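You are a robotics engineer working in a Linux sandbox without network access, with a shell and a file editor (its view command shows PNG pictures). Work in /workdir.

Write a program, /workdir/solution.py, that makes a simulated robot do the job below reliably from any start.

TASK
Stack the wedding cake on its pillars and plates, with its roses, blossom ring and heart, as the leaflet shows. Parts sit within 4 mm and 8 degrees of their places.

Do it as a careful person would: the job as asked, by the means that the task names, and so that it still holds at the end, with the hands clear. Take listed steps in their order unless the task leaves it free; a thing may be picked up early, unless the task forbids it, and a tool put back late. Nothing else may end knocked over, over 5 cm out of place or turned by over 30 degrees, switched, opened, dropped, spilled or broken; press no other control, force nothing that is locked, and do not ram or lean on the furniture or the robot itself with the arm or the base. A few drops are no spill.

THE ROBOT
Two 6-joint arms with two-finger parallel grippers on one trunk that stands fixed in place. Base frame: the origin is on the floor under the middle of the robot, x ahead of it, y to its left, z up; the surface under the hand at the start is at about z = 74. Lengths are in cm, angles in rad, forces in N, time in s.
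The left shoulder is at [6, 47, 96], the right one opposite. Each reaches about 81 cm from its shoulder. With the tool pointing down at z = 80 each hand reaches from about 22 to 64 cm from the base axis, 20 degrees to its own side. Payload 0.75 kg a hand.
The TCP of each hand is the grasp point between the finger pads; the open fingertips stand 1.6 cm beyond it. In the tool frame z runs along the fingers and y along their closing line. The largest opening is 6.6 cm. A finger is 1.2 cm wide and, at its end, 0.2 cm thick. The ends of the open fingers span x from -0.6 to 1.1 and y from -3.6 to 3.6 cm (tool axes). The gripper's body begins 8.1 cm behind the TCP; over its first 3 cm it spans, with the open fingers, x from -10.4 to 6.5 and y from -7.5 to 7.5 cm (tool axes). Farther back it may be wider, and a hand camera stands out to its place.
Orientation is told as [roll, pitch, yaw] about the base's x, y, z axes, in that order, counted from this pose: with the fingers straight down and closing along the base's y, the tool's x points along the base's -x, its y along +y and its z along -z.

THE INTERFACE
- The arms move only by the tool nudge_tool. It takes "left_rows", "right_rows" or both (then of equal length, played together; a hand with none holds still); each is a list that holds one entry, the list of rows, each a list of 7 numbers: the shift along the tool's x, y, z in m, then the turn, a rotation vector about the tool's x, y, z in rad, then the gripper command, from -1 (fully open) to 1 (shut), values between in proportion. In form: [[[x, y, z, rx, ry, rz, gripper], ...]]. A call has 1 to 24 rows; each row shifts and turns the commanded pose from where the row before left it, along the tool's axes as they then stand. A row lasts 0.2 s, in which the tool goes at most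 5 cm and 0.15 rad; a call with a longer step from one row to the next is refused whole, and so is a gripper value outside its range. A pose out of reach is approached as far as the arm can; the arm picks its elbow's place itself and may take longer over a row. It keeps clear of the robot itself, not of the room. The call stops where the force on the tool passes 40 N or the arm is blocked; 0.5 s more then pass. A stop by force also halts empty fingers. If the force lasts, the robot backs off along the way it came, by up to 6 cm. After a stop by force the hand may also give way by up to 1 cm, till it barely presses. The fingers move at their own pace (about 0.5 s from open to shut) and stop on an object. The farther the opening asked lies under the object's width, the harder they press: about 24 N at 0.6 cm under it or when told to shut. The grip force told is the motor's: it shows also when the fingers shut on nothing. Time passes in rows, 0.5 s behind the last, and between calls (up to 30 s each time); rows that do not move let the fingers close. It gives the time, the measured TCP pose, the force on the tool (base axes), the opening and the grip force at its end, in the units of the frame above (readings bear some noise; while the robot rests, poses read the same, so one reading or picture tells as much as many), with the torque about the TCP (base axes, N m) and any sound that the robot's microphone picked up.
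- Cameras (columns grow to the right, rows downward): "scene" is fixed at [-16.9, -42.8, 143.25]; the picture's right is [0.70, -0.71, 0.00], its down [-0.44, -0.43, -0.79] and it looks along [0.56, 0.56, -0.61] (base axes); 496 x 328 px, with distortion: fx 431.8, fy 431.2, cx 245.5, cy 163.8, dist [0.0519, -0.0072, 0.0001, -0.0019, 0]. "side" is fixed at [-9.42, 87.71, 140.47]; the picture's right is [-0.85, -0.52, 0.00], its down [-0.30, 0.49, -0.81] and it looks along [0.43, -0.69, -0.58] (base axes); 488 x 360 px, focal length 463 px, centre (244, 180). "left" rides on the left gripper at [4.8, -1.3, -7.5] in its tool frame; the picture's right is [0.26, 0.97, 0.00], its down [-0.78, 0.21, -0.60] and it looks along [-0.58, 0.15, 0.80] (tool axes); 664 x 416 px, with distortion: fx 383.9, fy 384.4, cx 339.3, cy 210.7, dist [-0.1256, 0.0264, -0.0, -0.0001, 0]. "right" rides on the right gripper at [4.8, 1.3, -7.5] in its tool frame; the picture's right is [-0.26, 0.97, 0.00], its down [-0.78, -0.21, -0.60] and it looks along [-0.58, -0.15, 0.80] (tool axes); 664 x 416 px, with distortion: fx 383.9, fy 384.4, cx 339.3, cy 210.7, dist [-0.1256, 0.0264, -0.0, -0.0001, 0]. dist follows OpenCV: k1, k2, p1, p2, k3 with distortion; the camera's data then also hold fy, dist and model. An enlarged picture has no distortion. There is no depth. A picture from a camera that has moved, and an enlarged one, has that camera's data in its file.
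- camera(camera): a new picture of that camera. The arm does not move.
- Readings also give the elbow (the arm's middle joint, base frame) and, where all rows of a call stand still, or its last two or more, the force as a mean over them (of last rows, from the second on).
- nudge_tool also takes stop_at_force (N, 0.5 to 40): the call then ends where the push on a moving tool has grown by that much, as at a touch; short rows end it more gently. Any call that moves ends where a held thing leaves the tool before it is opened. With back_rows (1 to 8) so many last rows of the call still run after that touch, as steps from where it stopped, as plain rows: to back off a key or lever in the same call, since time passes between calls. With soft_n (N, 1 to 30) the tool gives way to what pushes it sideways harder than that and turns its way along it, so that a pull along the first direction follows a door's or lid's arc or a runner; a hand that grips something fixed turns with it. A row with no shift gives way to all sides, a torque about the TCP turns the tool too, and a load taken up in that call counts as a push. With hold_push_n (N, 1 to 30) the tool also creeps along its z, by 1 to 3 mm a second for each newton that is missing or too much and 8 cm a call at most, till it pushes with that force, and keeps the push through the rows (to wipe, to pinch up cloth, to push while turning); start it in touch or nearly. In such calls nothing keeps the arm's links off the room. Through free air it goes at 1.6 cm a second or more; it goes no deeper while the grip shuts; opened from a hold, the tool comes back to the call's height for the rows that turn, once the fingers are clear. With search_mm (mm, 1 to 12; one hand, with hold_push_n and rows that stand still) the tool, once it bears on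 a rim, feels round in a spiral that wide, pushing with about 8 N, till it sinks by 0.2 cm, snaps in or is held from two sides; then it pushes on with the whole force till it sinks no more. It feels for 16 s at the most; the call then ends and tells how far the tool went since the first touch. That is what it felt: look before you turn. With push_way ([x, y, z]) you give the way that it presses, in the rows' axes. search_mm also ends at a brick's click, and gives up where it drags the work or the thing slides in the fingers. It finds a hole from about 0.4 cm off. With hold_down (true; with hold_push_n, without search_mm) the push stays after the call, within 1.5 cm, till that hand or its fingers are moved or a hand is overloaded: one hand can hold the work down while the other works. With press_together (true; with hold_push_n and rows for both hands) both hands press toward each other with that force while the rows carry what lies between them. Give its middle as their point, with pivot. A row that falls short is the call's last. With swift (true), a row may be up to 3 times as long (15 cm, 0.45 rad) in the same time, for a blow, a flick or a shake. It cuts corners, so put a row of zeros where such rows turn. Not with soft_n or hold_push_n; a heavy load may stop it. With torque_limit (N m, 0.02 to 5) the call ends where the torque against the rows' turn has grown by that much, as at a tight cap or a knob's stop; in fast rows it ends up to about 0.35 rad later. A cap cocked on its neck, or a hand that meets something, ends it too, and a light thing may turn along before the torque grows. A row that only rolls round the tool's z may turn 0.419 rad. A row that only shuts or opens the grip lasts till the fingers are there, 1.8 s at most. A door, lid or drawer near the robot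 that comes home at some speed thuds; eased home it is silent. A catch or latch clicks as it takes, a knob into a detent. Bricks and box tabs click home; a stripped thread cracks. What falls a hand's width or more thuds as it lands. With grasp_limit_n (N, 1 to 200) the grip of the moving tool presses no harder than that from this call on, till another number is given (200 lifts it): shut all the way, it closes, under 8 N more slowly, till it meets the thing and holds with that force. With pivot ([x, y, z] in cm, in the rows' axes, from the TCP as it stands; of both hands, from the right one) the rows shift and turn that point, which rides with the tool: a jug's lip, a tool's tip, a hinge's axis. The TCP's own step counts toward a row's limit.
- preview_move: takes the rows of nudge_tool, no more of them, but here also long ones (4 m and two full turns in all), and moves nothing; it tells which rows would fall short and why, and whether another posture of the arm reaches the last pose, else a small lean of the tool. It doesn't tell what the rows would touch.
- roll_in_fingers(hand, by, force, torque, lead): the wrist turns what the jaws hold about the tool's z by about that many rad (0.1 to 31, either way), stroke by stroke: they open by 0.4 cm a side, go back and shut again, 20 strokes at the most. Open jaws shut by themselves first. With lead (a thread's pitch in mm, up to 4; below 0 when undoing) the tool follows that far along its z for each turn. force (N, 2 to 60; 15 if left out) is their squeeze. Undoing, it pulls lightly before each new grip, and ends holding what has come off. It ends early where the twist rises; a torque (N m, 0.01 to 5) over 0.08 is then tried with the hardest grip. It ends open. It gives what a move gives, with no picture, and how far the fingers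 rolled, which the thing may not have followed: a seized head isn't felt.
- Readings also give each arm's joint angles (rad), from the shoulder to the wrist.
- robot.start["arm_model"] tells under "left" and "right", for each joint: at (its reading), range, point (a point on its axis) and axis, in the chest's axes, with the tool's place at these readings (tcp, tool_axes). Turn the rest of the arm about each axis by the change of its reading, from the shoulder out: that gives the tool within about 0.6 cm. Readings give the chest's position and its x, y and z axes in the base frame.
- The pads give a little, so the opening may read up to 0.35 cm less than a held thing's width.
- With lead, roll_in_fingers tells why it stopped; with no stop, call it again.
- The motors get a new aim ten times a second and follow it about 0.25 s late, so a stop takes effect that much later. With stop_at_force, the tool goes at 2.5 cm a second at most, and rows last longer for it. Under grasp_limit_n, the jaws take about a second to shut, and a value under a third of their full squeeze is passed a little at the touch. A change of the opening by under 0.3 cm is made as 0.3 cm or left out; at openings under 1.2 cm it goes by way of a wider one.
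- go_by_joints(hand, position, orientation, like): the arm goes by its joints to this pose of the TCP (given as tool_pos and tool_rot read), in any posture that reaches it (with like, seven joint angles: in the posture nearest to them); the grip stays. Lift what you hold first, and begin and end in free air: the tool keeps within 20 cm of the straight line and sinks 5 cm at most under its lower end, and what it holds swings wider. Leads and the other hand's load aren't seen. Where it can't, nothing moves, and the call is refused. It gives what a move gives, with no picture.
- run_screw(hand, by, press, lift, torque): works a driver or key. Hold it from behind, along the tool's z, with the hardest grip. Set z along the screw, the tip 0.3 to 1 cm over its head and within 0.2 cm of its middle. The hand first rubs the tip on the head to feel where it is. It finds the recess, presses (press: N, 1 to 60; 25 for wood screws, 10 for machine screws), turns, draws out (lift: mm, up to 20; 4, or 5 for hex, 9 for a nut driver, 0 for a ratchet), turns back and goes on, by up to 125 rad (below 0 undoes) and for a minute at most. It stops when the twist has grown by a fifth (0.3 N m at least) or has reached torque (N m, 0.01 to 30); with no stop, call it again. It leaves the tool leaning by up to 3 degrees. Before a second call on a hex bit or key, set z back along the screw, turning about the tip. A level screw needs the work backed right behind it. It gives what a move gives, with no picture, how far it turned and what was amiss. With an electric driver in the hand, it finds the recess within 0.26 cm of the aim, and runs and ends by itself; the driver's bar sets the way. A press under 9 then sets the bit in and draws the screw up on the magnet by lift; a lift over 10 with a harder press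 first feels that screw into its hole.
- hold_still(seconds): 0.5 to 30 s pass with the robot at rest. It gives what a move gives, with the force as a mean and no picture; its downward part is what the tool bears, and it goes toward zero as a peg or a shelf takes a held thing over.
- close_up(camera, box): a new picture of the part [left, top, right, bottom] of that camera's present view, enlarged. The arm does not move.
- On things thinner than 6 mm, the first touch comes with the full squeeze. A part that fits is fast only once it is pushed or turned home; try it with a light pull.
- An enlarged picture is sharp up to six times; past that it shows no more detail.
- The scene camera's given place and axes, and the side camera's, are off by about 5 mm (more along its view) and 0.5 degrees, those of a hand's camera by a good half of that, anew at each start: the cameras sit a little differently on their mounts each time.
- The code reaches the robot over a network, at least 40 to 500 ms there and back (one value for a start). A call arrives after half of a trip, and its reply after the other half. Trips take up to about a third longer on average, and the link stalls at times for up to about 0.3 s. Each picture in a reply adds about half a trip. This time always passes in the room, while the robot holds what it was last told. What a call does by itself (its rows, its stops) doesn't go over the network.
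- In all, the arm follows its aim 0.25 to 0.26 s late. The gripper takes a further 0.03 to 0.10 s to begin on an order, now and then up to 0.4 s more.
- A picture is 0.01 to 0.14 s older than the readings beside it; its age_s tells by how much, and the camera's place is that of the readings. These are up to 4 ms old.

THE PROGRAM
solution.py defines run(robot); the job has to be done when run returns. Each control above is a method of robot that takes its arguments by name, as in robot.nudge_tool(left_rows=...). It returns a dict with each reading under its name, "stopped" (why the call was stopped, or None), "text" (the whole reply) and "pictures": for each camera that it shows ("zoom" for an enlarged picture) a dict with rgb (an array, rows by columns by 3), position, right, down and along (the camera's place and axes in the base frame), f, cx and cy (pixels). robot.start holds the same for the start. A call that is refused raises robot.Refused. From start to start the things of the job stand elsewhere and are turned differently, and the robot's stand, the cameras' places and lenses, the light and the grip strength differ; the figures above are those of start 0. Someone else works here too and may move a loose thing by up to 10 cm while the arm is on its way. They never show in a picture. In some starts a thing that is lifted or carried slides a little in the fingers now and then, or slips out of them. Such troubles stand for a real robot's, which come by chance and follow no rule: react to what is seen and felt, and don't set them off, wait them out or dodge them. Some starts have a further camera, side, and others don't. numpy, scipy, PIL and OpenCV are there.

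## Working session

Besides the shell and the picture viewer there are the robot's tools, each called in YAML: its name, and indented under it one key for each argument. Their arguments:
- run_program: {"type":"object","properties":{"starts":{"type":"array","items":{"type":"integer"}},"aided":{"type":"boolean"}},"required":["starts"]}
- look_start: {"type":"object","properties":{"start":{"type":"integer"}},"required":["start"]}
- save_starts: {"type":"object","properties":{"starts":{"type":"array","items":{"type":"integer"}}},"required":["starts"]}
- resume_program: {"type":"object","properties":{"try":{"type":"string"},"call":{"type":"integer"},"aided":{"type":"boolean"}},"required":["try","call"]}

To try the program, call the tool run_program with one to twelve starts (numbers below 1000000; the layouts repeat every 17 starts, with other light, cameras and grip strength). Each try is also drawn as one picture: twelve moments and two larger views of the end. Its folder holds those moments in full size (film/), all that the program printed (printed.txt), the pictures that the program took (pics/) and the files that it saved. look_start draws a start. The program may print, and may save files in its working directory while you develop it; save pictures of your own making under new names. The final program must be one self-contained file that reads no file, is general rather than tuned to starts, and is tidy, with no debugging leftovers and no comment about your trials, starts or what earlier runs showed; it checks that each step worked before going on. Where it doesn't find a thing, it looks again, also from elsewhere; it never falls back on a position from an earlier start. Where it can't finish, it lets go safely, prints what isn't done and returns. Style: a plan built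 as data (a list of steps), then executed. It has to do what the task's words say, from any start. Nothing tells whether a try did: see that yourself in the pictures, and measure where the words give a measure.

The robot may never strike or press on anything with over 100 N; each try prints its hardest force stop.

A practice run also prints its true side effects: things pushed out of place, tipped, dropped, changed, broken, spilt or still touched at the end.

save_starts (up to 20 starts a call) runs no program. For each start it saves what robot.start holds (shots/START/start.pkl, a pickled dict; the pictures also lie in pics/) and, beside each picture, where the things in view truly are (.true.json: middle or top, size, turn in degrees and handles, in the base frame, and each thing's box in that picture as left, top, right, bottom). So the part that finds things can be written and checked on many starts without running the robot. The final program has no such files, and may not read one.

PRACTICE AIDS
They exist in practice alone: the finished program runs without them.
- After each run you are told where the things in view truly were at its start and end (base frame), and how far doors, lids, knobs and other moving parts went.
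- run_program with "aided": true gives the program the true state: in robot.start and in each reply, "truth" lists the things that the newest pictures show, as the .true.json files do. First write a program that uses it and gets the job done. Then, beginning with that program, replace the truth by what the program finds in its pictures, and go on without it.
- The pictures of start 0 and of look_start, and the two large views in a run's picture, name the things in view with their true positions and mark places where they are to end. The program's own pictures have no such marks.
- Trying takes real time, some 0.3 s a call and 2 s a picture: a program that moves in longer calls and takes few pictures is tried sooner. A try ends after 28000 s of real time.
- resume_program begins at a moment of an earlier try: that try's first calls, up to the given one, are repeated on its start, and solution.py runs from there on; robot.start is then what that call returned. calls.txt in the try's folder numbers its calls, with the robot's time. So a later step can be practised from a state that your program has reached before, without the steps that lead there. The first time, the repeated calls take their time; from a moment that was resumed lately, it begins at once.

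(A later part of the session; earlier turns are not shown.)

run_program:
  starts: [1076,1077,1078,1079,1080,1081,1082,1083,1084,1085,1086,1087]

```text
start 1076: the program ran to its end; ended at 1799 s after 817 calls; force stops 0; side effects: none; picture: runs/034_start1076/film.png
truly, at the start (base frame, cm): bottom cake tier middle [33.0, 10.0, 78.1], turned -90.0 degrees; pink sugar rose middle [30.8, 28.8, 76.4], turned -95.0 degrees; pink sugar rose middle [30.6, -6.3, 76.4], turned -90.0 degrees; pink sugar rose middle [33.2, 33.7, 75.8], turned -172.0 degrees; pink sugar rose middle [30.6, -11.5, 76.4], turned -90.0 degrees; red sugar rose middle [25.2, 29.3, 76.6], turned -95.0 degrees; long pillar middle [41.0, 28.0, 77.9], turned -95.0 degrees; long pillar middle [39.1, -4.3, 77.9], turned -170.0 degrees; long pillar middle [41.4, 33.1, 77.9], turned -95.0 degrees; long pillar middle [39.6, -12.6, 77.9], turned 16.0 degrees; large separator plate middle [28.2, -22.1, 76.5], turned -90.0 degrees; middle cake tier middle [41.0, 45.5, 78.0], turned 174.0 degrees; red sugar rose middle [25.0, -6.3, 76.6], turned -90.0 degrees; short pillar middle [34.6, 26.8, 77.1], turned 98.0 degrees; short pillar middle [49.0, -4.7, 74.9], turned 139.0 degrees; short pillar middle [36.4, 33.6, 77.1], turned -95.0 degrees
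truly, at the end (base frame, cm): bottom cake tier middle [33.0, 10.0, 78.1], turned -90.0 degrees; pink sugar rose middle [40.2, 10.0, 82.1], turned -105.0 degrees; pink sugar rose middle [25.8, 10.0, 82.1], turned -47.0 degrees; pink sugar rose middle [33.0, 17.1, 82.1], turned 104.0 degrees; pink sugar rose middle [33.0, 2.7, 82.1], turned -74.0 degrees; red sugar rose middle [33.2, 9.9, 94.1], turned -81.0 degrees; long pillar middle [36.7, 13.7, 83.6], turned -110.0 degrees; long pillar middle [29.3, 6.3, 83.6], turned -168.0 degrees; long pillar middle [29.3, 13.7, 83.6], turned -97.0 degrees; long pillar middle [36.7, 6.3, 83.6], turned 100.0 degrees; large separator plate middle [33.1, 10.0, 87.7], turned -179.0 degrees; middle cake tier middle [33.1, 9.9, 90.3], turned -179.0 degrees; red sugar rose middle [33.0, 10.0, 82.9], turned -106.0 degrees; short pillar middle [35.8, 12.7, 94.0], turned 114.0 degrees; short pillar middle [35.9, 7.2, 94.0], turned -41.0 degrees; short pillar middle [30.4, 12.5, 94.0], turned -78.0 degrees

start 1077: the program ran to its end; ended at 1523 s after 761 calls; force stops 0; side effects: none; picture: runs/034_start1077/film.png
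truly, at the start (base frame, cm): bottom cake tier middle [31.3, 10.5, 78.1], turned -90.0 degrees; pink sugar rose middle [30.6, 26.3, 76.4], turned -90.0 degrees; pink sugar rose middle [30.6, -6.3, 76.4], turned -90.0 degrees; pink sugar rose middle [28.9, 33.1, 76.4], turned 176.0 degrees; pink sugar rose middle [30.6, -11.5, 76.4], turned -90.0 degrees; red sugar rose middle [25.0, 26.3, 76.6], turned -90.0 degrees; long pillar middle [40.8, 26.3, 77.9], turned -90.0 degrees; long pillar middle [40.8, -6.3, 77.9], turned -90.0 degrees; long pillar middle [45.3, 26.8, 77.9], turned 35.0 degrees; long pillar middle [40.8, -11.5, 77.9], turned -90.0 degrees; large separator plate middle [28.2, -22.1, 76.5], turned -90.0 degrees; middle cake tier middle [44.5, 44.6, 78.0], turned -44.0 degrees; red sugar rose middle [25.0, -6.3, 76.6], turned -90.0 degrees; short pillar middle [37.4, 33.1, 77.1], turned 123.0 degrees; short pillar middle [35.8, -6.3, 77.1], turned -90.0 degrees; short pillar middle [33.6, 32.7, 77.1], turned 139.0 degrees
truly, at the end (base frame, cm): bottom cake tier middle [31.3, 10.5, 78.1], turned -90.0 degrees; pink sugar rose middle [38.5, 10.6, 82.1], turned -105.0 degrees; pink sugar rose middle [31.3, 3.3, 82.1], turned -82.0 degrees; pink sugar rose middle [31.3, 17.8, 82.1], turned 162.0 degrees; pink sugar rose middle [24.1, 10.5, 82.1], turned -91.0 degrees; red sugar rose middle [31.3, 10.6, 94.1], turned -72.0 degrees; long pillar middle [34.9, 14.3, 83.6], turned -115.0 degrees; long pillar middle [35.0, 6.9, 83.6], turned -60.0 degrees; long pillar middle [27.5, 14.2, 83.6], turned 35.0 degrees; long pillar middle [27.6, 6.8, 83.6], turned -61.0 degrees; large separator plate middle [31.3, 10.6, 87.7], turned -180.0 degrees; middle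 cake tier middle [31.3, 10.5, 90.3], turned -90.0 degrees; red sugar rose middle [31.3, 10.5, 82.9], turned -106.0 degrees; short pillar middle [34.1, 13.3, 94.0], turned 109.0 degrees; short pillar middle [34.0, 7.8, 94.0], turned -90.0 degrees; short pillar middle [28.6, 13.3, 94.0], turned 170.0 degrees

start 1078: the program ran to its end; ended at 2043 s after 839 calls; force stops 0; side effects: none; picture: runs/034_start1078/film.png
truly, at the start (base frame, cm): bottom cake tier middle [34.3, 5.0, 78.1], turned -90.0 degrees; pink sugar rose middle [36.1, 31.0, 76.4], turned 172.0 degrees; pink sugar rose middle [40.7, -9.2, 76.4], turned 6.0 degrees; pink sugar rose middle [30.6, 26.5, 76.4], turned -90.0 degrees; pink sugar rose middle [30.6, -16.5, 76.4], turned -90.0 degrees; red sugar rose middle [26.2, 20.0, 76.6], turned -106.0 degrees; long pillar middle [43.4, 21.4, 77.9], turned 127.0 degrees; long pillar middle [45.2, -9.5, 77.9], turned 163.0 degrees; long pillar middle [40.7, 29.5, 77.9], turned 179.0 degrees; long pillar middle [40.8, -16.5, 77.9], turned -90.0 degrees; large separator plate middle [28.2, -27.1, 76.5], turned -90.0 degrees; middle cake tier middle [41.6, 45.3, 78.0], turned -62.0 degrees; red sugar rose middle [25.0, -11.3, 76.6], turned -90.0 degrees; short pillar middle [35.8, 21.3, 77.1], turned -90.0 degrees; short pillar middle [35.8, -11.3, 77.1], turned -90.0 degrees; short pillar middle [34.4, 25.2, 77.1], turned -106.0 degrees
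truly, at the end (base frame, cm): bottom cake tier middle [34.3, 5.0, 78.1], turned -90.0 degrees; pink sugar rose middle [34.4, 12.2, 82.1], turned 142.0 degrees; pink sugar rose middle [34.3, -2.2, 82.1], turned 7.0 degrees; pink sugar rose middle [41.5, 5.0, 82.1], turned -120.0 degrees; pink sugar rose middle [27.1, 5.0, 82.1], turned -53.0 degrees; red sugar rose middle [34.4, 4.9, 94.1], turned -75.0 degrees; long pillar middle [30.7, 8.7, 83.6], turned 125.0 degrees; long pillar middle [38.0, 1.3, 83.6], turned 174.0 degrees; long pillar middle [30.6, 1.3, 83.6], turned 165.0 degrees; long pillar middle [38.0, 8.6, 83.6], turned -148.0 degrees; large separator plate middle [34.4, 4.9, 87.7], turned 90.0 degrees; middle cake tier middle [34.4, 4.9, 90.3], turned 180.0 degrees; red sugar rose middle [34.3, 5.0, 82.9], turned -105.0 degrees; short pillar middle [31.7, 7.6, 94.0], turned -46.0 degrees; short pillar middle [37.1, 7.6, 94.0], turned -46.0 degrees; short pillar middle [37.1, 2.2, 94.0], turned -46.0 degrees

start 1079: the program ran to its end; ended at 1575 s after 757 calls; force stops 0; side effects: none; picture: runs/034_start1079/film.png
truly, at the start (base frame, cm): bottom cake tier middle [43.0, 0.0, 78.1], turned -90.0 degrees; pink sugar rose middle [38.8, 18.3, 76.4], turned -88.0 degrees; pink sugar rose middle [40.3, -16.2, 76.4], turned -87.0 degrees; pink sugar rose middle [38.7, 23.5, 76.4], turned -88.0 degrees; pink sugar rose middle [40.6, -21.4, 76.4], turned -87.0 degrees; red sugar rose middle [33.2, 18.1, 76.6], turned -88.0 degrees; long pillar middle [49.0, 18.7, 77.9], turned -88.0 degrees; long pillar middle [50.2, -14.0, 77.9], turned 12.0 degrees; long pillar middle [48.8, 23.9, 77.9], turned -88.0 degrees; long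 pillar middle [50.8, -20.8, 77.9], turned -87.0 degrees; large separator plate middle [38.8, -32.1, 76.5], turned -87.0 degrees; middle cake tier middle [52.2, 39.9, 78.0], turned -84.0 degrees; red sugar rose middle [34.7, -16.5, 76.6], turned -87.0 degrees; short pillar middle [45.4, 19.4, 77.1], turned -109.0 degrees; short pillar middle [44.1, -14.9, 77.1], turned 64.0 degrees; short pillar middle [57.1, 11.4, 76.3], turned 168.0 degrees
truly, at the end (base frame, cm): bottom cake tier middle [43.0, 0.0, 78.1], turned -90.0 degrees; pink sugar rose middle [43.0, 7.2, 82.1], turned -103.0 degrees; pink sugar rose middle [50.2, 0.0, 82.1], turned -43.0 degrees; pink sugar rose middle [35.8, 0.0, 82.1], turned -114.0 degrees; pink sugar rose middle [43.0, -7.2, 82.1], turned -70.0 degrees; red sugar rose middle [43.0, -0.1, 82.9], turned -117.0 degrees; long pillar middle [46.7, 3.7, 83.6], turned -73.0 degrees; long pillar middle [39.3, -3.7, 83.6], turned 28.0 degrees; long pillar middle [39.3, 3.7, 83.6], turned -116.0 degrees; long pillar middle [46.7, -3.7, 83.6], turned -58.0 degrees; large separator plate middle [43.1, 0.1, 87.7], turned 0.0 degrees; middle cake tier middle [43.1, 0.1, 90.3], turned -91.0 degrees; red sugar rose middle [43.1, 0.1, 94.1], turned -102.0 degrees; short pillar middle [40.4, 2.9, 94.0], turned -64.0 degrees; short pillar middle [45.8, -2.6, 94.0], turned 43.0 degrees; short pillar middle [45.8, 2.8, 94.0], turned 93.0 degrees

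start 1080: the program ran to its end; ended at 1425 s after 726 calls; force stops 0; side effects: none; picture: runs/034_start1080/film.png
truly, at the start (base frame, cm): bottom cake tier middle [38.0, 15.0, 78.1], turned -90.0 degrees; pink sugar rose middle [35.6, 31.3, 76.4], turned -90.0 degrees; pink sugar rose middle [35.4, -1.3, 76.4], turned -89.0 degrees; pink sugar rose middle [35.6, 36.5, 76.4], turned -90.0 degrees; pink sugar rose middle [35.5, -6.5, 76.4], turned -89.0 degrees; red sugar rose middle [30.0, 31.3, 76.6], turned -90.0 degrees; long pillar middle [51.5, 31.0, 77.1], turned 55.0 degrees; long pillar middle [49.7, -0.3, 77.9], turned -173.0 degrees; long pillar middle [45.8, 36.5, 77.9], turned -90.0 degrees; long pillar middle [45.7, -6.4, 77.9], turned -89.0 degrees; large separator plate middle [33.2, -17.2, 76.5], turned -89.0 degrees; middle cake tier middle [47.8, 53.1, 78.0], turned 118.0 degrees; red sugar rose middle [29.8, -1.4, 76.6], turned -89.0 degrees; short pillar middle [41.8, 26.6, 75.6], turned 179.0 degrees; short pillar middle [40.6, -1.3, 77.1], turned -89.0 degrees; short pillar middle [40.8, 36.5, 77.1], turned -90.0 degrees
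truly, at the end (base frame, cm): bottom cake tier middle [38.0, 15.0, 78.1], turned -90.0 degrees; pink sugar rose middle [45.2, 14.9, 82.1], turned -105.0 degrees; pink sugar rose middle [38.0, 22.1, 82.1], turned -44.0 degrees; pink sugar rose middle [30.8, 15.0, 82.1], turned -136.0 degrees; pink sugar rose middle [38.0, 7.8, 82.1], turned -59.0 degrees; red sugar rose middle [38.0, 15.0, 94.1], turned -106.0 degrees; long pillar middle [34.3, 18.7, 83.6], turned 25.0 degrees; long pillar middle [41.7, 11.3, 83.6], turned -145.0 degrees; long pillar middle [41.7, 18.7, 83.6], turned -104.0 degrees; long pillar middle [34.3, 11.3, 83.6], turned -45.0 degrees; large separator plate middle [38.0, 15.0, 87.7], turned -90.0 degrees; middle cake tier middle [38.0, 15.1, 90.3], turned 90.0 degrees; red sugar rose middle [38.0, 15.0, 82.9], turned -103.0 degrees; short pillar middle [40.7, 17.9, 94.0], turned -7.0 degrees; short pillar middle [40.7, 12.5, 94.0], turned -107.0 degrees; short pillar middle [35.3, 17.8, 94.0], turned -102.0 degrees

start 1081: the program ran to its end; ended at 2235 s after 1021 calls; force stops 0; side effects: none; picture: runs/034_start1081/film.png
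truly, at the start (base frame, cm): bottom cake tier middle [40.6, 5.2, 78.1], turned -86.0 degrees; pink sugar rose middle [35.0, 22.4, 76.4], turned -90.0 degrees; pink sugar rose middle [35.6, -11.3, 76.4], turned -90.0 degrees; pink sugar rose middle [35.0, 27.6, 76.4], turned -90.0 degrees; pink sugar rose middle [33.3, -16.0, 75.8], turned 50.0 degrees; red sugar rose middle [40.2, 23.6, 76.6], turned -112.0 degrees; long pillar middle [45.2, 22.5, 77.9], turned -90.0 degrees; long pillar middle [45.8, -11.3, 77.9], turned -90.0 degrees; long pillar middle [45.2, 27.7, 77.9], turned -90.0 degrees; long pillar middle [45.8, -16.5, 77.9], turned -90.0 degrees; large separator plate middle [33.2, -27.1, 76.5], turned -90.0 degrees; middle cake tier middle [51.4, 43.9, 77.8], turned 138.0 degrees; red sugar rose middle [30.0, -11.3, 76.6], turned -90.0 degrees; short pillar middle [39.1, 34.1, 77.1], turned 111.0 degrees; short pillar middle [50.0, -10.8, 77.1], turned 54.0 degrees; short pillar middle [38.7, 40.3, 77.1], turned -150.0 degrees
truly, at the end (base frame, cm): bottom cake tier middle [40.6, 5.2, 78.1], turned -86.0 degrees; pink sugar rose middle [47.8, 5.8, 82.1], turned -60.0 degrees; pink sugar rose middle [33.4, 4.6, 82.1], turned -105.0 degrees; pink sugar rose middle [40.1, 12.4, 82.1], turned -106.0 degrees; pink sugar rose middle [41.2, -2.0, 82.1], turned -37.0 degrees; red sugar rose middle [40.6, 5.3, 94.1], turned -93.0 degrees; long pillar middle [36.7, 8.6, 83.6], turned -104.0 degrees; long pillar middle [44.6, 1.8, 83.6], turned -60.0 degrees; long pillar middle [44.0, 9.2, 83.6], turned -76.0 degrees; long pillar middle [37.1, 1.2, 83.6], turned -63.0 degrees; large separator plate middle [40.6, 5.3, 87.7], turned -86.0 degrees; middle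 cake tier middle [40.6, 5.3, 90.3], turned 93.0 degrees; red sugar rose middle [40.6, 5.2, 82.9], turned -120.0 degrees; short pillar middle [37.8, 7.8, 94.0], turned 81.0 degrees; short pillar middle [43.5, 2.8, 94.0], turned 135.0 degrees; short pillar middle [43.2, 8.1, 94.0], turned -14.0 degrees

start 1082: the program ran to its end; ended at 1766 s after 843 calls; force stops 0; side effects: none; picture: runs/034_start1082/film.png
truly, at the start (base frame, cm): bottom cake tier middle [46.4, 5.6, 78.1], turned -92.0 degrees; pink sugar rose middle [46.2, 22.2, 76.4], turned -61.0 degrees; pink sugar rose middle [45.6, -11.3, 76.4], turned -90.0 degrees; pink sugar rose middle [44.9, 27.6, 76.4], turned -91.0 degrees; pink sugar rose middle [45.6, -16.5, 76.4], turned -90.0 degrees; red sugar rose middle [39.2, 22.5, 76.6], turned -91.0 degrees; long pillar middle [56.2, 23.0, 77.9], turned 165.0 degrees; long pillar middle [60.3, -10.1, 77.9], turned 106.0 degrees; long pillar middle [55.1, 27.3, 77.9], turned -91.0 degrees; long pillar middle [57.1, -13.6, 77.9], turned -104.0 degrees; large separator plate middle [43.2, -27.1, 76.5], turned -90.0 degrees; middle cake tier middle [59.6, 42.0, 78.0], turned 147.0 degrees; red sugar rose middle [40.0, -11.3, 76.6], turned -90.0 degrees; short pillar middle [51.0, 30.3, 77.1], turned -19.0 degrees; short pillar middle [50.8, -11.3, 77.1], turned -90.0 degrees; short pillar middle [61.7, 19.4, 76.3], turned 176.0 degrees
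truly, at the end (base frame, cm): bottom cake tier middle [46.4, 5.6, 78.1], turned -92.0 degrees; pink sugar rose middle [46.6, 12.7, 82.1], turned -25.0 degrees; pink sugar rose middle [39.2, 5.8, 82.1], turned -47.0 degrees; pink sugar rose middle [53.6, 5.3, 82.1], turned -137.0 degrees; pink sugar rose middle [46.1, -1.7, 82.1], turned -89.0 degrees; red sugar rose middle [46.4, 5.6, 94.1], turned -27.0 degrees; long pillar middle [50.2, 9.2, 83.6], turned 158.0 degrees; long pillar middle [42.6, 2.0, 83.6], turned 136.0 degrees; long pillar middle [42.8, 9.4, 83.6], turned -121.0 degrees; long pillar middle [49.9, 1.7, 83.6], turned -74.0 degrees; large separator plate middle [46.4, 5.6, 87.7], turned -92.0 degrees; middle cake tier middle [46.4, 5.6, 90.3], turned 179.0 degrees; red sugar rose middle [46.4, 5.6, 82.9], turned -120.0 degrees; short pillar middle [49.1, 8.3, 94.0], turned -5.0 degrees; short pillar middle [43.6, 3.0, 94.0], turned -68.0 degrees; short pillar middle [43.7, 8.4, 94.0], turned 138.0 degrees

start 1083: the program ran to its end; ended at 1782 s after 757 calls; force stops 0; side effects: none; picture: runs/034_start1083/film.png
truly, at the start (base frame, cm): bottom cake tier middle [33.0, 20.0, 78.1], turned -90.0 degrees; pink sugar rose middle [33.3, 36.2, 76.4], turned 155.0 degrees; pink sugar rose middle [30.6, 3.7, 76.4], turned -90.0 degrees; pink sugar rose middle [28.7, 41.3, 76.4], turned -87.0 degrees; pink sugar rose middle [30.6, -1.5, 76.4], turned -90.0 degrees; red sugar rose middle [23.4, 35.9, 76.6], turned -87.0 degrees; long pillar middle [39.2, 36.6, 77.9], turned -87.0 degrees; long pillar middle [42.6, 5.5, 77.9], turned 61.0 degrees; long pillar middle [38.9, 41.8, 77.9], turned -87.0 degrees; long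 pillar middle [40.8, -1.5, 77.9], turned -90.0 degrees; large separator plate middle [28.2, -12.1, 76.5], turned -90.0 degrees; middle cake tier middle [41.0, 61.0, 77.9], turned -70.0 degrees; red sugar rose middle [25.0, 3.7, 76.6], turned -90.0 degrees; short pillar middle [46.7, 34.2, 74.9], turned -122.0 degrees; short pillar middle [38.2, 4.5, 77.1], turned 129.0 degrees; short pillar middle [33.9, 41.6, 77.1], turned -87.0 degrees
truly, at the end (base frame, cm): bottom cake tier middle [33.0, 20.0, 78.1], turned -90.0 degrees; pink sugar rose middle [33.0, 27.2, 82.1], turned 139.0 degrees; pink sugar rose middle [40.2, 20.0, 82.1], turned -45.0 degrees; pink sugar rose middle [25.9, 20.0, 82.1], turned -118.0 degrees; pink sugar rose middle [33.1, 12.8, 82.1], turned -60.0 degrees; red sugar rose middle [33.0, 20.0, 82.9], turned -85.0 degrees; long pillar middle [36.7, 23.7, 83.6], turned -103.0 degrees; long pillar middle [29.3, 23.7, 83.6], turned 32.0 degrees; long pillar middle [29.3, 16.3, 83.6], turned -102.0 degrees; long pillar middle [36.7, 16.3, 83.6], turned -104.0 degrees; large separator plate middle [33.0, 20.0, 87.7], turned -89.0 degrees; middle cake tier middle [33.1, 20.0, 90.3], turned -179.0 degrees; red sugar rose middle [33.0, 20.1, 94.1], turned -90.0 degrees; short pillar middle [30.4, 17.3, 94.0], turned -32.0 degrees; short pillar middle [35.7, 22.8, 94.0], turned 174.0 degrees; short pillar middle [35.8, 17.4, 94.0], turned -59.0 degrees

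start 1084: the program ran to its end; ended at 1735 s after 778 calls; force stops 0; side effects: none; picture: runs/034_start1084/film.png
truly, at the start (base frame, cm): bottom cake tier middle [38.0, 5.0, 78.1], turned -90.0 degrees; pink sugar rose middle [40.8, 22.5, 76.4], turned 138.0 degrees; pink sugar rose middle [35.6, -11.3, 76.4], turned -90.0 degrees; pink sugar rose middle [34.6, 26.5, 76.4], turned -91.0 degrees; pink sugar rose middle [35.6, -16.5, 76.4], turned -90.0 degrees; red sugar rose middle [28.9, 21.4, 76.6], turned -91.0 degrees; long pillar middle [43.4, 29.2, 77.9], turned -173.0 degrees; long pillar middle [53.6, -11.6, 74.9], turned -89.0 degrees; long pillar middle [44.9, 33.0, 77.9], turned 4.0 degrees; long pillar middle [45.0, -17.7, 77.9], turned 73.0 degrees; large separator plate middle [33.2, -27.1, 76.5], turned -90.0 degrees; middle cake tier middle [46.4, 43.7, 78.0], turned -57.0 degrees; red sugar rose middle [30.0, -11.3, 76.6], turned -90.0 degrees; short pillar middle [48.6, 19.5, 77.1], turned 72.0 degrees; short pillar middle [40.8, -11.3, 77.1], turned -90.0 degrees; short pillar middle [39.6, 29.3, 77.1], turned 91.0 degrees
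truly, at the end (base frame, cm): bottom cake tier middle [38.0, 5.0, 78.1], turned -90.0 degrees; pink sugar rose middle [38.0, 12.2, 82.1], turned 122.0 degrees; pink sugar rose middle [30.8, 5.0, 82.1], turned -60.0 degrees; pink sugar rose middle [45.2, 5.0, 82.1], turned -120.0 degrees; pink sugar rose middle [38.0, -2.2, 82.1], turned -71.0 degrees; red sugar rose middle [38.1, 5.1, 94.1], turned -61.0 degrees; long pillar middle [41.8, 8.7, 83.6], turned -172.0 degrees; long pillar middle [41.7, 1.3, 83.6], turned -119.0 degrees; long pillar middle [34.3, 8.7, 83.6], turned 2.0 degrees; long pillar middle [34.3, 1.3, 83.6], turned 119.0 degrees; large separator plate middle [38.0, 5.1, 87.7], turned 0.0 degrees; middle cake tier middle [38.1, 5.1, 90.3], turned -90.0 degrees; red sugar rose middle [38.0, 5.0, 82.9], turned -106.0 degrees; short pillar middle [35.4, 7.9, 94.0], turned 56.0 degrees; short pillar middle [35.4, 2.4, 94.0], turned -74.0 degrees; short pillar middle [40.8, 7.9, 94.0], turned 105.0 degrees

start 1085: the program ran to its end; ended at 1759 s after 830 calls; force stops 0; side effects: none; picture: runs/034_start1085/film.png
truly, at the start (base frame, cm): bottom cake tier middle [44.1, 9.9, 78.1], turned -89.0 degrees; pink sugar rose middle [39.2, 27.1, 76.4], turned -92.0 degrees; pink sugar rose middle [41.8, -5.0, 76.4], turned 108.0 degrees; pink sugar rose middle [39.4, 32.3, 76.4], turned -92.0 degrees; pink sugar rose middle [40.6, -11.5, 76.4], turned -90.0 degrees; red sugar rose middle [33.6, 27.3, 76.6], turned -92.0 degrees; long pillar middle [49.4, 26.7, 77.9], turned -92.0 degrees; long pillar middle [52.7, -4.0, 77.9], turned 173.0 degrees; long pillar middle [48.5, 30.3, 77.9], turned -144.0 degrees; long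 pillar middle [49.8, -10.0, 77.9], turned 176.0 degrees; large separator plate middle [38.2, -22.1, 76.5], turned -90.0 degrees; middle cake tier middle [53.2, 45.7, 78.0], turned -82.0 degrees; red sugar rose middle [35.0, -6.3, 76.6], turned -90.0 degrees; short pillar middle [44.4, 26.9, 77.1], turned -92.0 degrees; short pillar middle [45.8, -6.3, 77.1], turned -90.0 degrees; short pillar middle [53.5, 24.4, 77.1], turned -172.0 degrees
truly, at the end (base frame, cm): bottom cake tier middle [44.2, 9.9, 78.1], turned -89.0 degrees; pink sugar rose middle [51.3, 10.0, 82.1], turned -105.0 degrees; pink sugar rose middle [44.3, 2.7, 82.1], turned 123.0 degrees; pink sugar rose middle [44.0, 17.1, 82.1], turned -107.0 degrees; pink sugar rose middle [37.0, 9.7, 82.1], turned -43.0 degrees; red sugar rose middle [44.2, 10.0, 94.1], turned -105.0 degrees; long pillar middle [47.8, 13.7, 83.6], turned -106.0 degrees; long pillar middle [40.6, 6.1, 83.6], turned -172.0 degrees; long pillar middle [40.3, 13.6, 83.6], turned -175.0 degrees; long pillar middle [47.9, 6.3, 83.6], turned -140.0 degrees; large separator plate middle [44.2, 10.0, 87.7], turned -89.0 degrees; middle cake tier middle [44.2, 10.0, 90.3], turned -90.0 degrees; red sugar rose middle [44.1, 9.9, 82.9], turned -103.0 degrees; short pillar middle [46.9, 12.7, 94.0], turned -62.0 degrees; short pillar middle [41.5, 7.3, 94.0], turned -118.0 degrees; short pillar middle [41.5, 12.7, 94.0], turned 154.0 degrees

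start 1086: the program ran to its end; ended at 1835 s after 763 calls; force stops 0; side effects: none; picture: runs/034_start1086/film.png
truly, at the start (base frame, cm): bottom cake tier middle [34.8, 4.9, 78.1], turned -90.0 degrees; pink sugar rose middle [30.6, 21.3, 76.4], turned -90.0 degrees; pink sugar rose middle [30.5, -11.1, 76.4], turned -90.0 degrees; pink sugar rose middle [30.6, 26.5, 76.4], turned -90.0 degrees; pink sugar rose middle [30.5, -16.3, 76.4], turned -90.0 degrees; red sugar rose middle [36.0, 24.1, 76.6], turned 100.0 degrees; long pillar middle [38.9, 21.7, 77.9], turned -98.0 degrees; long pillar middle [41.3, -9.1, 77.9], turned -76.0 degrees; long pillar middle [40.8, 26.5, 77.9], turned -90.0 degrees; long pillar middle [42.0, -13.7, 77.9], turned -109.0 degrees; large separator plate middle [28.1, -26.9, 76.5], turned -90.0 degrees; middle cake tier middle [48.4, 40.1, 77.7], turned 109.0 degrees; red sugar rose middle [24.9, -11.1, 76.6], turned -90.0 degrees; short pillar middle [35.8, 21.3, 77.1], turned -90.0 degrees; short pillar middle [37.0, -10.3, 77.1], turned -78.0 degrees; short pillar middle [47.5, 19.9, 76.0], turned 120.0 degrees
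truly, at the end (base frame, cm): bottom cake tier middle [34.8, 4.9, 78.1], turned -90.0 degrees; pink sugar rose middle [42.0, 5.0, 82.1], turned -107.0 degrees; pink sugar rose middle [27.6, 4.8, 82.1], turned -45.0 degrees; pink sugar rose middle [34.8, 12.1, 82.1], turned -104.0 degrees; pink sugar rose middle [34.8, -2.3, 82.1], turned -75.0 degrees; red sugar rose middle [35.0, 4.7, 94.1], turned 100.0 degrees; long pillar middle [38.5, 8.6, 83.6], turned -99.0 degrees; long pillar middle [31.1, 8.6, 83.6], turned -46.0 degrees; long pillar middle [38.5, 1.2, 83.6], turned -60.0 degrees; long pillar middle [31.1, 1.1, 83.6], turned -77.0 degrees; large separator plate middle [34.8, 4.8, 87.7], turned -180.0 degrees; middle cake tier middle [34.9, 4.8, 90.3], turned 90.0 degrees; red sugar rose middle [34.8, 4.9, 82.9], turned -106.0 degrees; short pillar middle [32.2, 7.4, 94.0], turned -16.0 degrees; short pillar middle [37.6, 7.4, 94.0], turned -112.0 degrees; short pillar middle [32.2, 2.0, 94.0], turned 151.0 degrees

start 1087: the program ran to its end; ended at 1767 s after 778 calls; force stops 0; side effects: none; picture: runs/034_start1087/film.png
truly, at the start (base frame, cm): bottom cake tier middle [38.7, 9.0, 78.1], turned -90.0 degrees; pink sugar rose middle [35.6, 26.3, 76.4], turned -90.0 degrees; pink sugar rose middle [35.8, -6.4, 76.4], turned -91.0 degrees; pink sugar rose middle [35.7, 34.1, 76.4], turned 104.0 degrees; pink sugar rose middle [34.0, -9.8, 75.8], turned -103.0 degrees; red sugar rose middle [30.0, 26.3, 76.6], turned -90.0 degrees; long pillar middle [45.8, 26.3, 77.9], turned -90.0 degrees; long pillar middle [46.0, -6.5, 77.9], turned -91.0 degrees; long pillar middle [45.8, 31.5, 77.9], turned -90.0 degrees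; long pillar middle [46.0, -11.7, 77.9], turned -91.0 degrees; large separator plate middle [33.2, -22.1, 76.5], turned -91.0 degrees; middle cake tier middle [47.3, 47.5, 78.0], turned -57.0 degrees; red sugar rose middle [30.2, -6.3, 76.6], turned -91.0 degrees; short pillar middle [39.8, 28.4, 77.1], turned -95.0 degrees; short pillar middle [41.0, -6.4, 77.1], turned -91.0 degrees; short pillar middle [40.8, 31.5, 77.1], turned -90.0 degrees
truly, at the end (base frame, cm): bottom cake tier middle [38.7, 9.0, 78.1], turned -90.0 degrees; pink sugar rose middle [45.9, 9.1, 82.1], turned -102.0 degrees; pink sugar rose middle [38.7, 1.9, 82.1], turned -91.0 degrees; pink sugar rose middle [38.7, 16.2, 82.1], turned 90.0 degrees; pink sugar rose middle [31.5, 9.0, 82.1], turned -167.0 degrees; red sugar rose middle [38.7, 9.1, 94.1], turned -104.0 degrees; long pillar middle [35.0, 12.8, 83.6], turned -102.0 degrees; long pillar middle [35.0, 5.3, 83.6], turned -71.0 degrees; long pillar middle [42.4, 12.8, 83.6], turned -120.0 degrees; long pillar middle [42.4, 5.3, 83.6], turned -31.0 degrees; large separator plate middle [38.7, 9.1, 87.7], turned -90.0 degrees; middle cake tier middle [38.7, 9.1, 90.3], turned -89.0 degrees; red sugar rose middle [38.7, 9.0, 82.9], turned -121.0 degrees; short pillar middle [41.3, 11.9, 94.0], turned -93.0 degrees; short pillar middle [36.1, 6.4, 94.0], turned -90.0 degrees; short pillar middle [36.0, 11.8, 94.0], turned -120.0 degrees
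```

```bash
cd /workdir; cat runs/034_*/printed.txt; grep -c hold_still runs/034_*/calls.txt; python t84.py 034; cat t84.py
```

```text
runs/034_start1076/calls.txt:0
runs/034_start1077/calls.txt:0
runs/034_start1078/calls.txt:0
runs/034_start1079/calls.txt:0
runs/034_start1080/calls.txt:0
runs/034_start1081/calls.txt:0
runs/034_start1082/calls.txt:0
runs/034_start1083/calls.txt:0
runs/034_start1084/calls.txt:0
runs/034_start1085/calls.txt:0
runs/034_start1086/calls.txt:0
runs/034_start1087/calls.txt:0
import sys,glob,os,cv2,numpy as np
from PIL import Image
ims=[]
for path in sorted(glob.glob('runs/%s_start*'%sys.argv[1])):
    F=sorted((f for f in os.listdir(path+'/pics') if f.endswith('_zoom.png')),key=lambda f:int(f.split('_')[0]))
    for f in F[-2:]:
        im=cv2.resize(np.array(Image.open(path+'/pics/'+f).convert('RGB')),(365,228),interpolation=cv2.INTER_AREA)
        ims.append(cv2.putText(im,path.split('start')[1],(4,18),0,0.6,(255,0,0),2))
while len(ims)%4: ims.append(ims[0]*0)
Image.fromarray(np.vstack([np.hstack(ims[k:k+4]) for k in range(0,len(ims),4)])).save('view/a.png')
```

View /workdir/view/a.png

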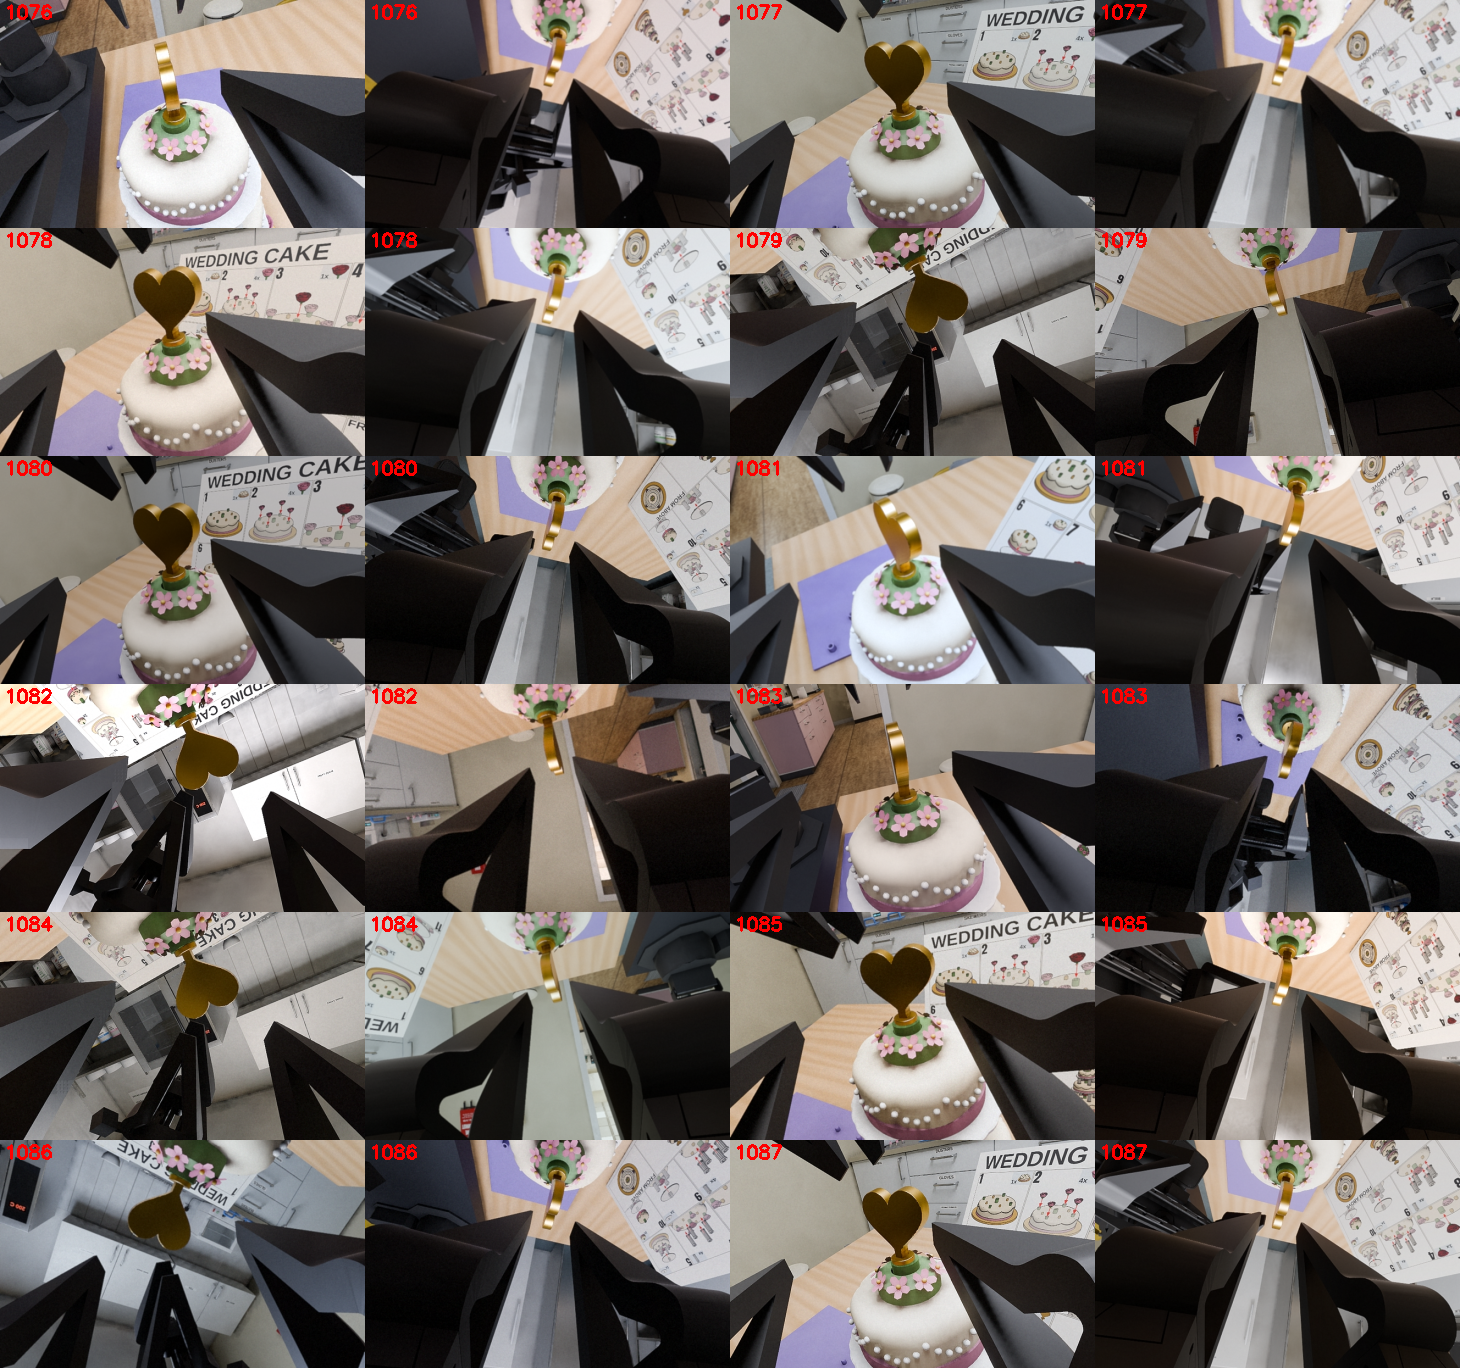

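```bash
cd /workdir && for b in 020 021 022 023 024 025 026 027 028 029 030 031 032; do n=$(ls -d runs/${b}_* 2>/dev/null | wc -l); inj=$(cat runs/${b}_*/notes.txt 2>/dev/null | grep -c INJECT); echo "batch $b n=$n inj=$inj"; cat runs/${b}_*/notes.txt 2>/dev/null | grep "TROUBLE.*held" | sed 's/.*a part (\([a-z]*\)).*/\1/' | sort | uniq -c | tr '\n' ' '; echo; done; cat src/f_arm.py
```

```text
batch 020 n=9 inj=0
      1 middle 
batch 021 n=1 inj=0

batch 022 n=8 inj=0

batch 023 n=8 inj=40
      1 long       1 pink       1 red       1 ring       1 short 
batch 024 n=10 inj=0

batch 025 n=5 inj=0

batch 026 n=12 inj=0

batch 027 n=12 inj=0

batch 028 n=12 inj=0
      1 large 
batch 029 n=12 inj=0

batch 030 n=12 inj=0

batch 031 n=8 inj=25
      1 top 
batch 032 n=12 inj=0
      2 large 


# ---------------------------------------------------------------- an arm

class Trouble(Exception):
    """A step did not go as planned."""


class Balked(Trouble):
    """The robot cut a move short, as it does to keep clear of itself."""


class Lost(Trouble):
    """A part is not where it was believed to be; it was last known at this place."""

    def __init__(self, part, place):
        super().__init__(f"a part ({part.kind}) is not where it should be")
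        self.part, self.place = part, place


def white_balance(rgb):
    colours = cv2.blur(rgb, (5, 5)).reshape(-1, 3).astype(float)
    colours = colours[colours.max(1) < 245]
    white = colours[colours.min(1) >= np.percentile(colours.min(1), 92)].mean(0)
    return white.mean() / white


class Arm:
    """Moves an arm by its joint readings, making up for the play that friction leaves in the joints."""

    def __init__(self, robot, hand):
        self.robot, self.hand = robot, hand
        self.lens = robot.start["pictures"][hand]
        self.calibration = Calibration(hand, inverse(read_pose(robot.start, hand)) @ camera_pose(self.lens))
        self.other = self.balance = None
        self.grip, self.held, self.shunned = -1.0, None, []
        self.read(robot.start)
        self.command, self.bias, self.slack = self.q, np.zeros(6), Slack()

    def read(self, reply):
        """Takes the posture, the opening, and how hard the shoulder pushes the tool down, its friction included."""
        tool = read_pose(reply, self.hand)
        self.q, self.opening = joints_for(self.hand, tool), reply[self.hand + "_gripper_width"]
        lever = tool[:3, 3] - SHOULDER[self.hand]
        moment = np.cross(lever, reply[self.hand + "_force"]) + 100 * np.array(reply[self.hand + "_ft_torque"])
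        self.push = moment @ np.cross(lever, UP) / (lever[:2] @ lever[:2])

    def tool(self):
        return self.posture().tool()

    def joints(self, tool):
        """The joint readings for a tool pose near the present one."""
        return self.calibration.joints(twisted(tool, -self.slack.twist))

    def posture(self):
        return Posture(self.calibration, self.q, self.opening, self.slack)

    def field_of_view(self):
        """Which directions the camera sees past the fingers, on a grid of slopes from -1 to 1."""
        u, v = np.meshgrid(*[np.linspace(-1, 1, 41)] * 2)
        mount = self.calibration.mount()
        points = carry(mount, 20 * np.c_[u.ravel(), v.ravel(), np.ones(u.size)])
        free = (abs(u) < 0.88) & (abs(v) < 0.55)
        for finger in fingers_of(self.hand, self.opening):
            back = inverse(finger.pose)
            free &= ~finger.shape.hides(carry(back, mount[:3, 3]), carry(back, points), 0.3).reshape(u.shape)
        return free

    def play(self, q):
        """How far each joint's command leads it while it turns backward, and while it turns forward."""
        load = abs(self.calibration.loads(q).sum(1))
        return np.radians([[-0.1, -0.15 - 0.16 * load[1], -0.25, 0, -0.15, 0], [0.1, 0.55, 0.3, 0, 0.1, 0]])

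    def rows_between(self, one, two):
        move = inverse(one) @ two
        turn = Rotation.from_matrix(move[:3, :3]).as_rotvec()
        count = int(max(np.linalg.norm(move[:3, 3]) / 4.8, np.linalg.norm(turn) / 0.145)) + 1
        return [[*(Rotation.from_rotvec(-turn * k / count).apply(move[:3, 3]) / count / 100), *(turn / count), self.grip]
                for k in range(count)]

    def send(self, rows, **options):
        rows = np.array(rows, float).tolist()
        for start in range(0, len(rows), 24):
            reply = self.robot.nudge_tool(**{self.hand + "_rows": [rows[start:start + 24]]}, **options)
            self.read(reply)
            self.other.read(reply)
            short = next((text for name, text in reply.items() if "out of reach" in name), None)
            if reply["stopped"]:
                self.command = self.q
                self.read(self.robot.hold_still(seconds=1.0))
            elif short:
                self.command = self.q + self.bias
            if self.held and self.opening < 0.25:
                self.command = self.q if start + 24 < len(rows) else self.command
                part, self.held = self.held, None
                raise Lost(part, carry(self.tool(), PAD))
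            if reply["stopped"]:
                raise Trouble(f"the {self.hand} arm was stopped ({reply['stopped']})")
            if short:
                raise Balked(f"the {self.hand} arm fell short ({short})")

    def follow(self, path, learn=0.0):
        """Passes through these joint readings, a row each, and learns this share of what it misses at the end."""
        if not np.isfinite(path).all():
            raise Trouble(f"the {self.hand} arm does not reach")
        rows, previous, pose = [], self.q, chain(self.hand, self.command)[0]
        lag = self.command - self.bias - self.q
        for q in path:
            lag = lag + 0.85 * (abs(q - previous) > 0.0006) * (np.where(q < previous, *self.play(q)) - lag)
            previous, before, pose = q, pose, chain(self.hand, q + lag + self.bias)[0]
            rows += self.rows_between(before, pose)
        self.command = previous + lag + self.bias
        self.send(rows + [[0] * 6 + [self.grip]] * 2)
        self.bias = (self.bias + learn * (previous - self.q).clip(-0.02, 0.02)).clip(-0.05, 0.05)

    def loosen(self, distance):
        """Allows for the calibration's error changing over a short move."""
        self.slack = Slack(0.05 + 0.02 * distance, 0.002 + 0.0005 * distance, self.slack.twist)

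    def glide(self, tool, step=0.7, learn=0.0):
        """Goes a short way along a line."""
        start, twist = self.tool(), twist_between(self.tool(), tool)
        distance = np.linalg.norm(twist[:3]) + 5 * np.linalg.norm(twist[3:])
        self.loosen(distance)
        shares = np.linspace(0, 1, int(distance / step) + 2)[1:]
        self.follow([self.joints(twisted(start, share * twist)) for share in shares], learn)

    def sink(self, depth, clear, most):
        """Goes straight down, by short moves past the clear part of the way. Tells whether too hard a push ended it."""
        start = self.tool()
        for drop in [*np.arange(clear + 0.4, depth - 0.1, 0.35), depth]:
            self.glide(shifted(start, -drop * UP), step=0.25)
            if self.push > most:
                return True
        return False

    def settle(self, tool, point, way, tolerance=0.06):
        """Comes to a pose along the way, and again till friction leaves this point of the tool near enough."""
        if apart(self.tool(), tool) > 1.3:
            self.glide(shifted(tool, -0.8 * way), step=0.5)
        self.loosen(0.5)
        for attempt in range(6):
            path = [self.joints(shifted(tool, -back * way)) for back in (0.6, 0.85, 0.6, 0.35, 0.15, 0)]
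            self.follow(path, learn=1.5 / (2 + attempt))
            miss = carry(self.tool(), point) - carry(tool, point)
            if np.linalg.norm(miss - 0.7 * (miss @ way) * way) < tolerance + 0.015 * attempt:
                break

    def set_opening(self, opening, force=200):
        self.grip = float(np.clip(1 - 2 * opening / WIDE_OPEN, -1, 1))
        self.send([[0] * 6 + [self.grip]] * 2, grasp_limit_n=force)

    def frame_around(self, centre, radius):
        """The box of the camera's picture that holds this ball."""
        height, width = self.lens["rgb"].shape[:2]
        local = carry(inverse(self.tool() @ self.calibration.mount()), centre)
        flat = local[:2] / max(local[2], 1.0)
        bend = 1 + self.lens["dist"][0] * (flat @ flat) + self.lens["dist"][1] * (flat @ flat) ** 2
        share = np.clip(2 * radius * self.lens["f"] / max(local[2], 1.0) / height, 0.2, 1)
        half = share * np.array([width, height]) / 2
        middle = np.clip(flat * bend * self.lens["f"] + [self.lens["cx"], self.lens["cy"]], half, [width, height] - half)
        return np.round(np.r_[middle - half, middle + half]).astype(int).tolist()
```

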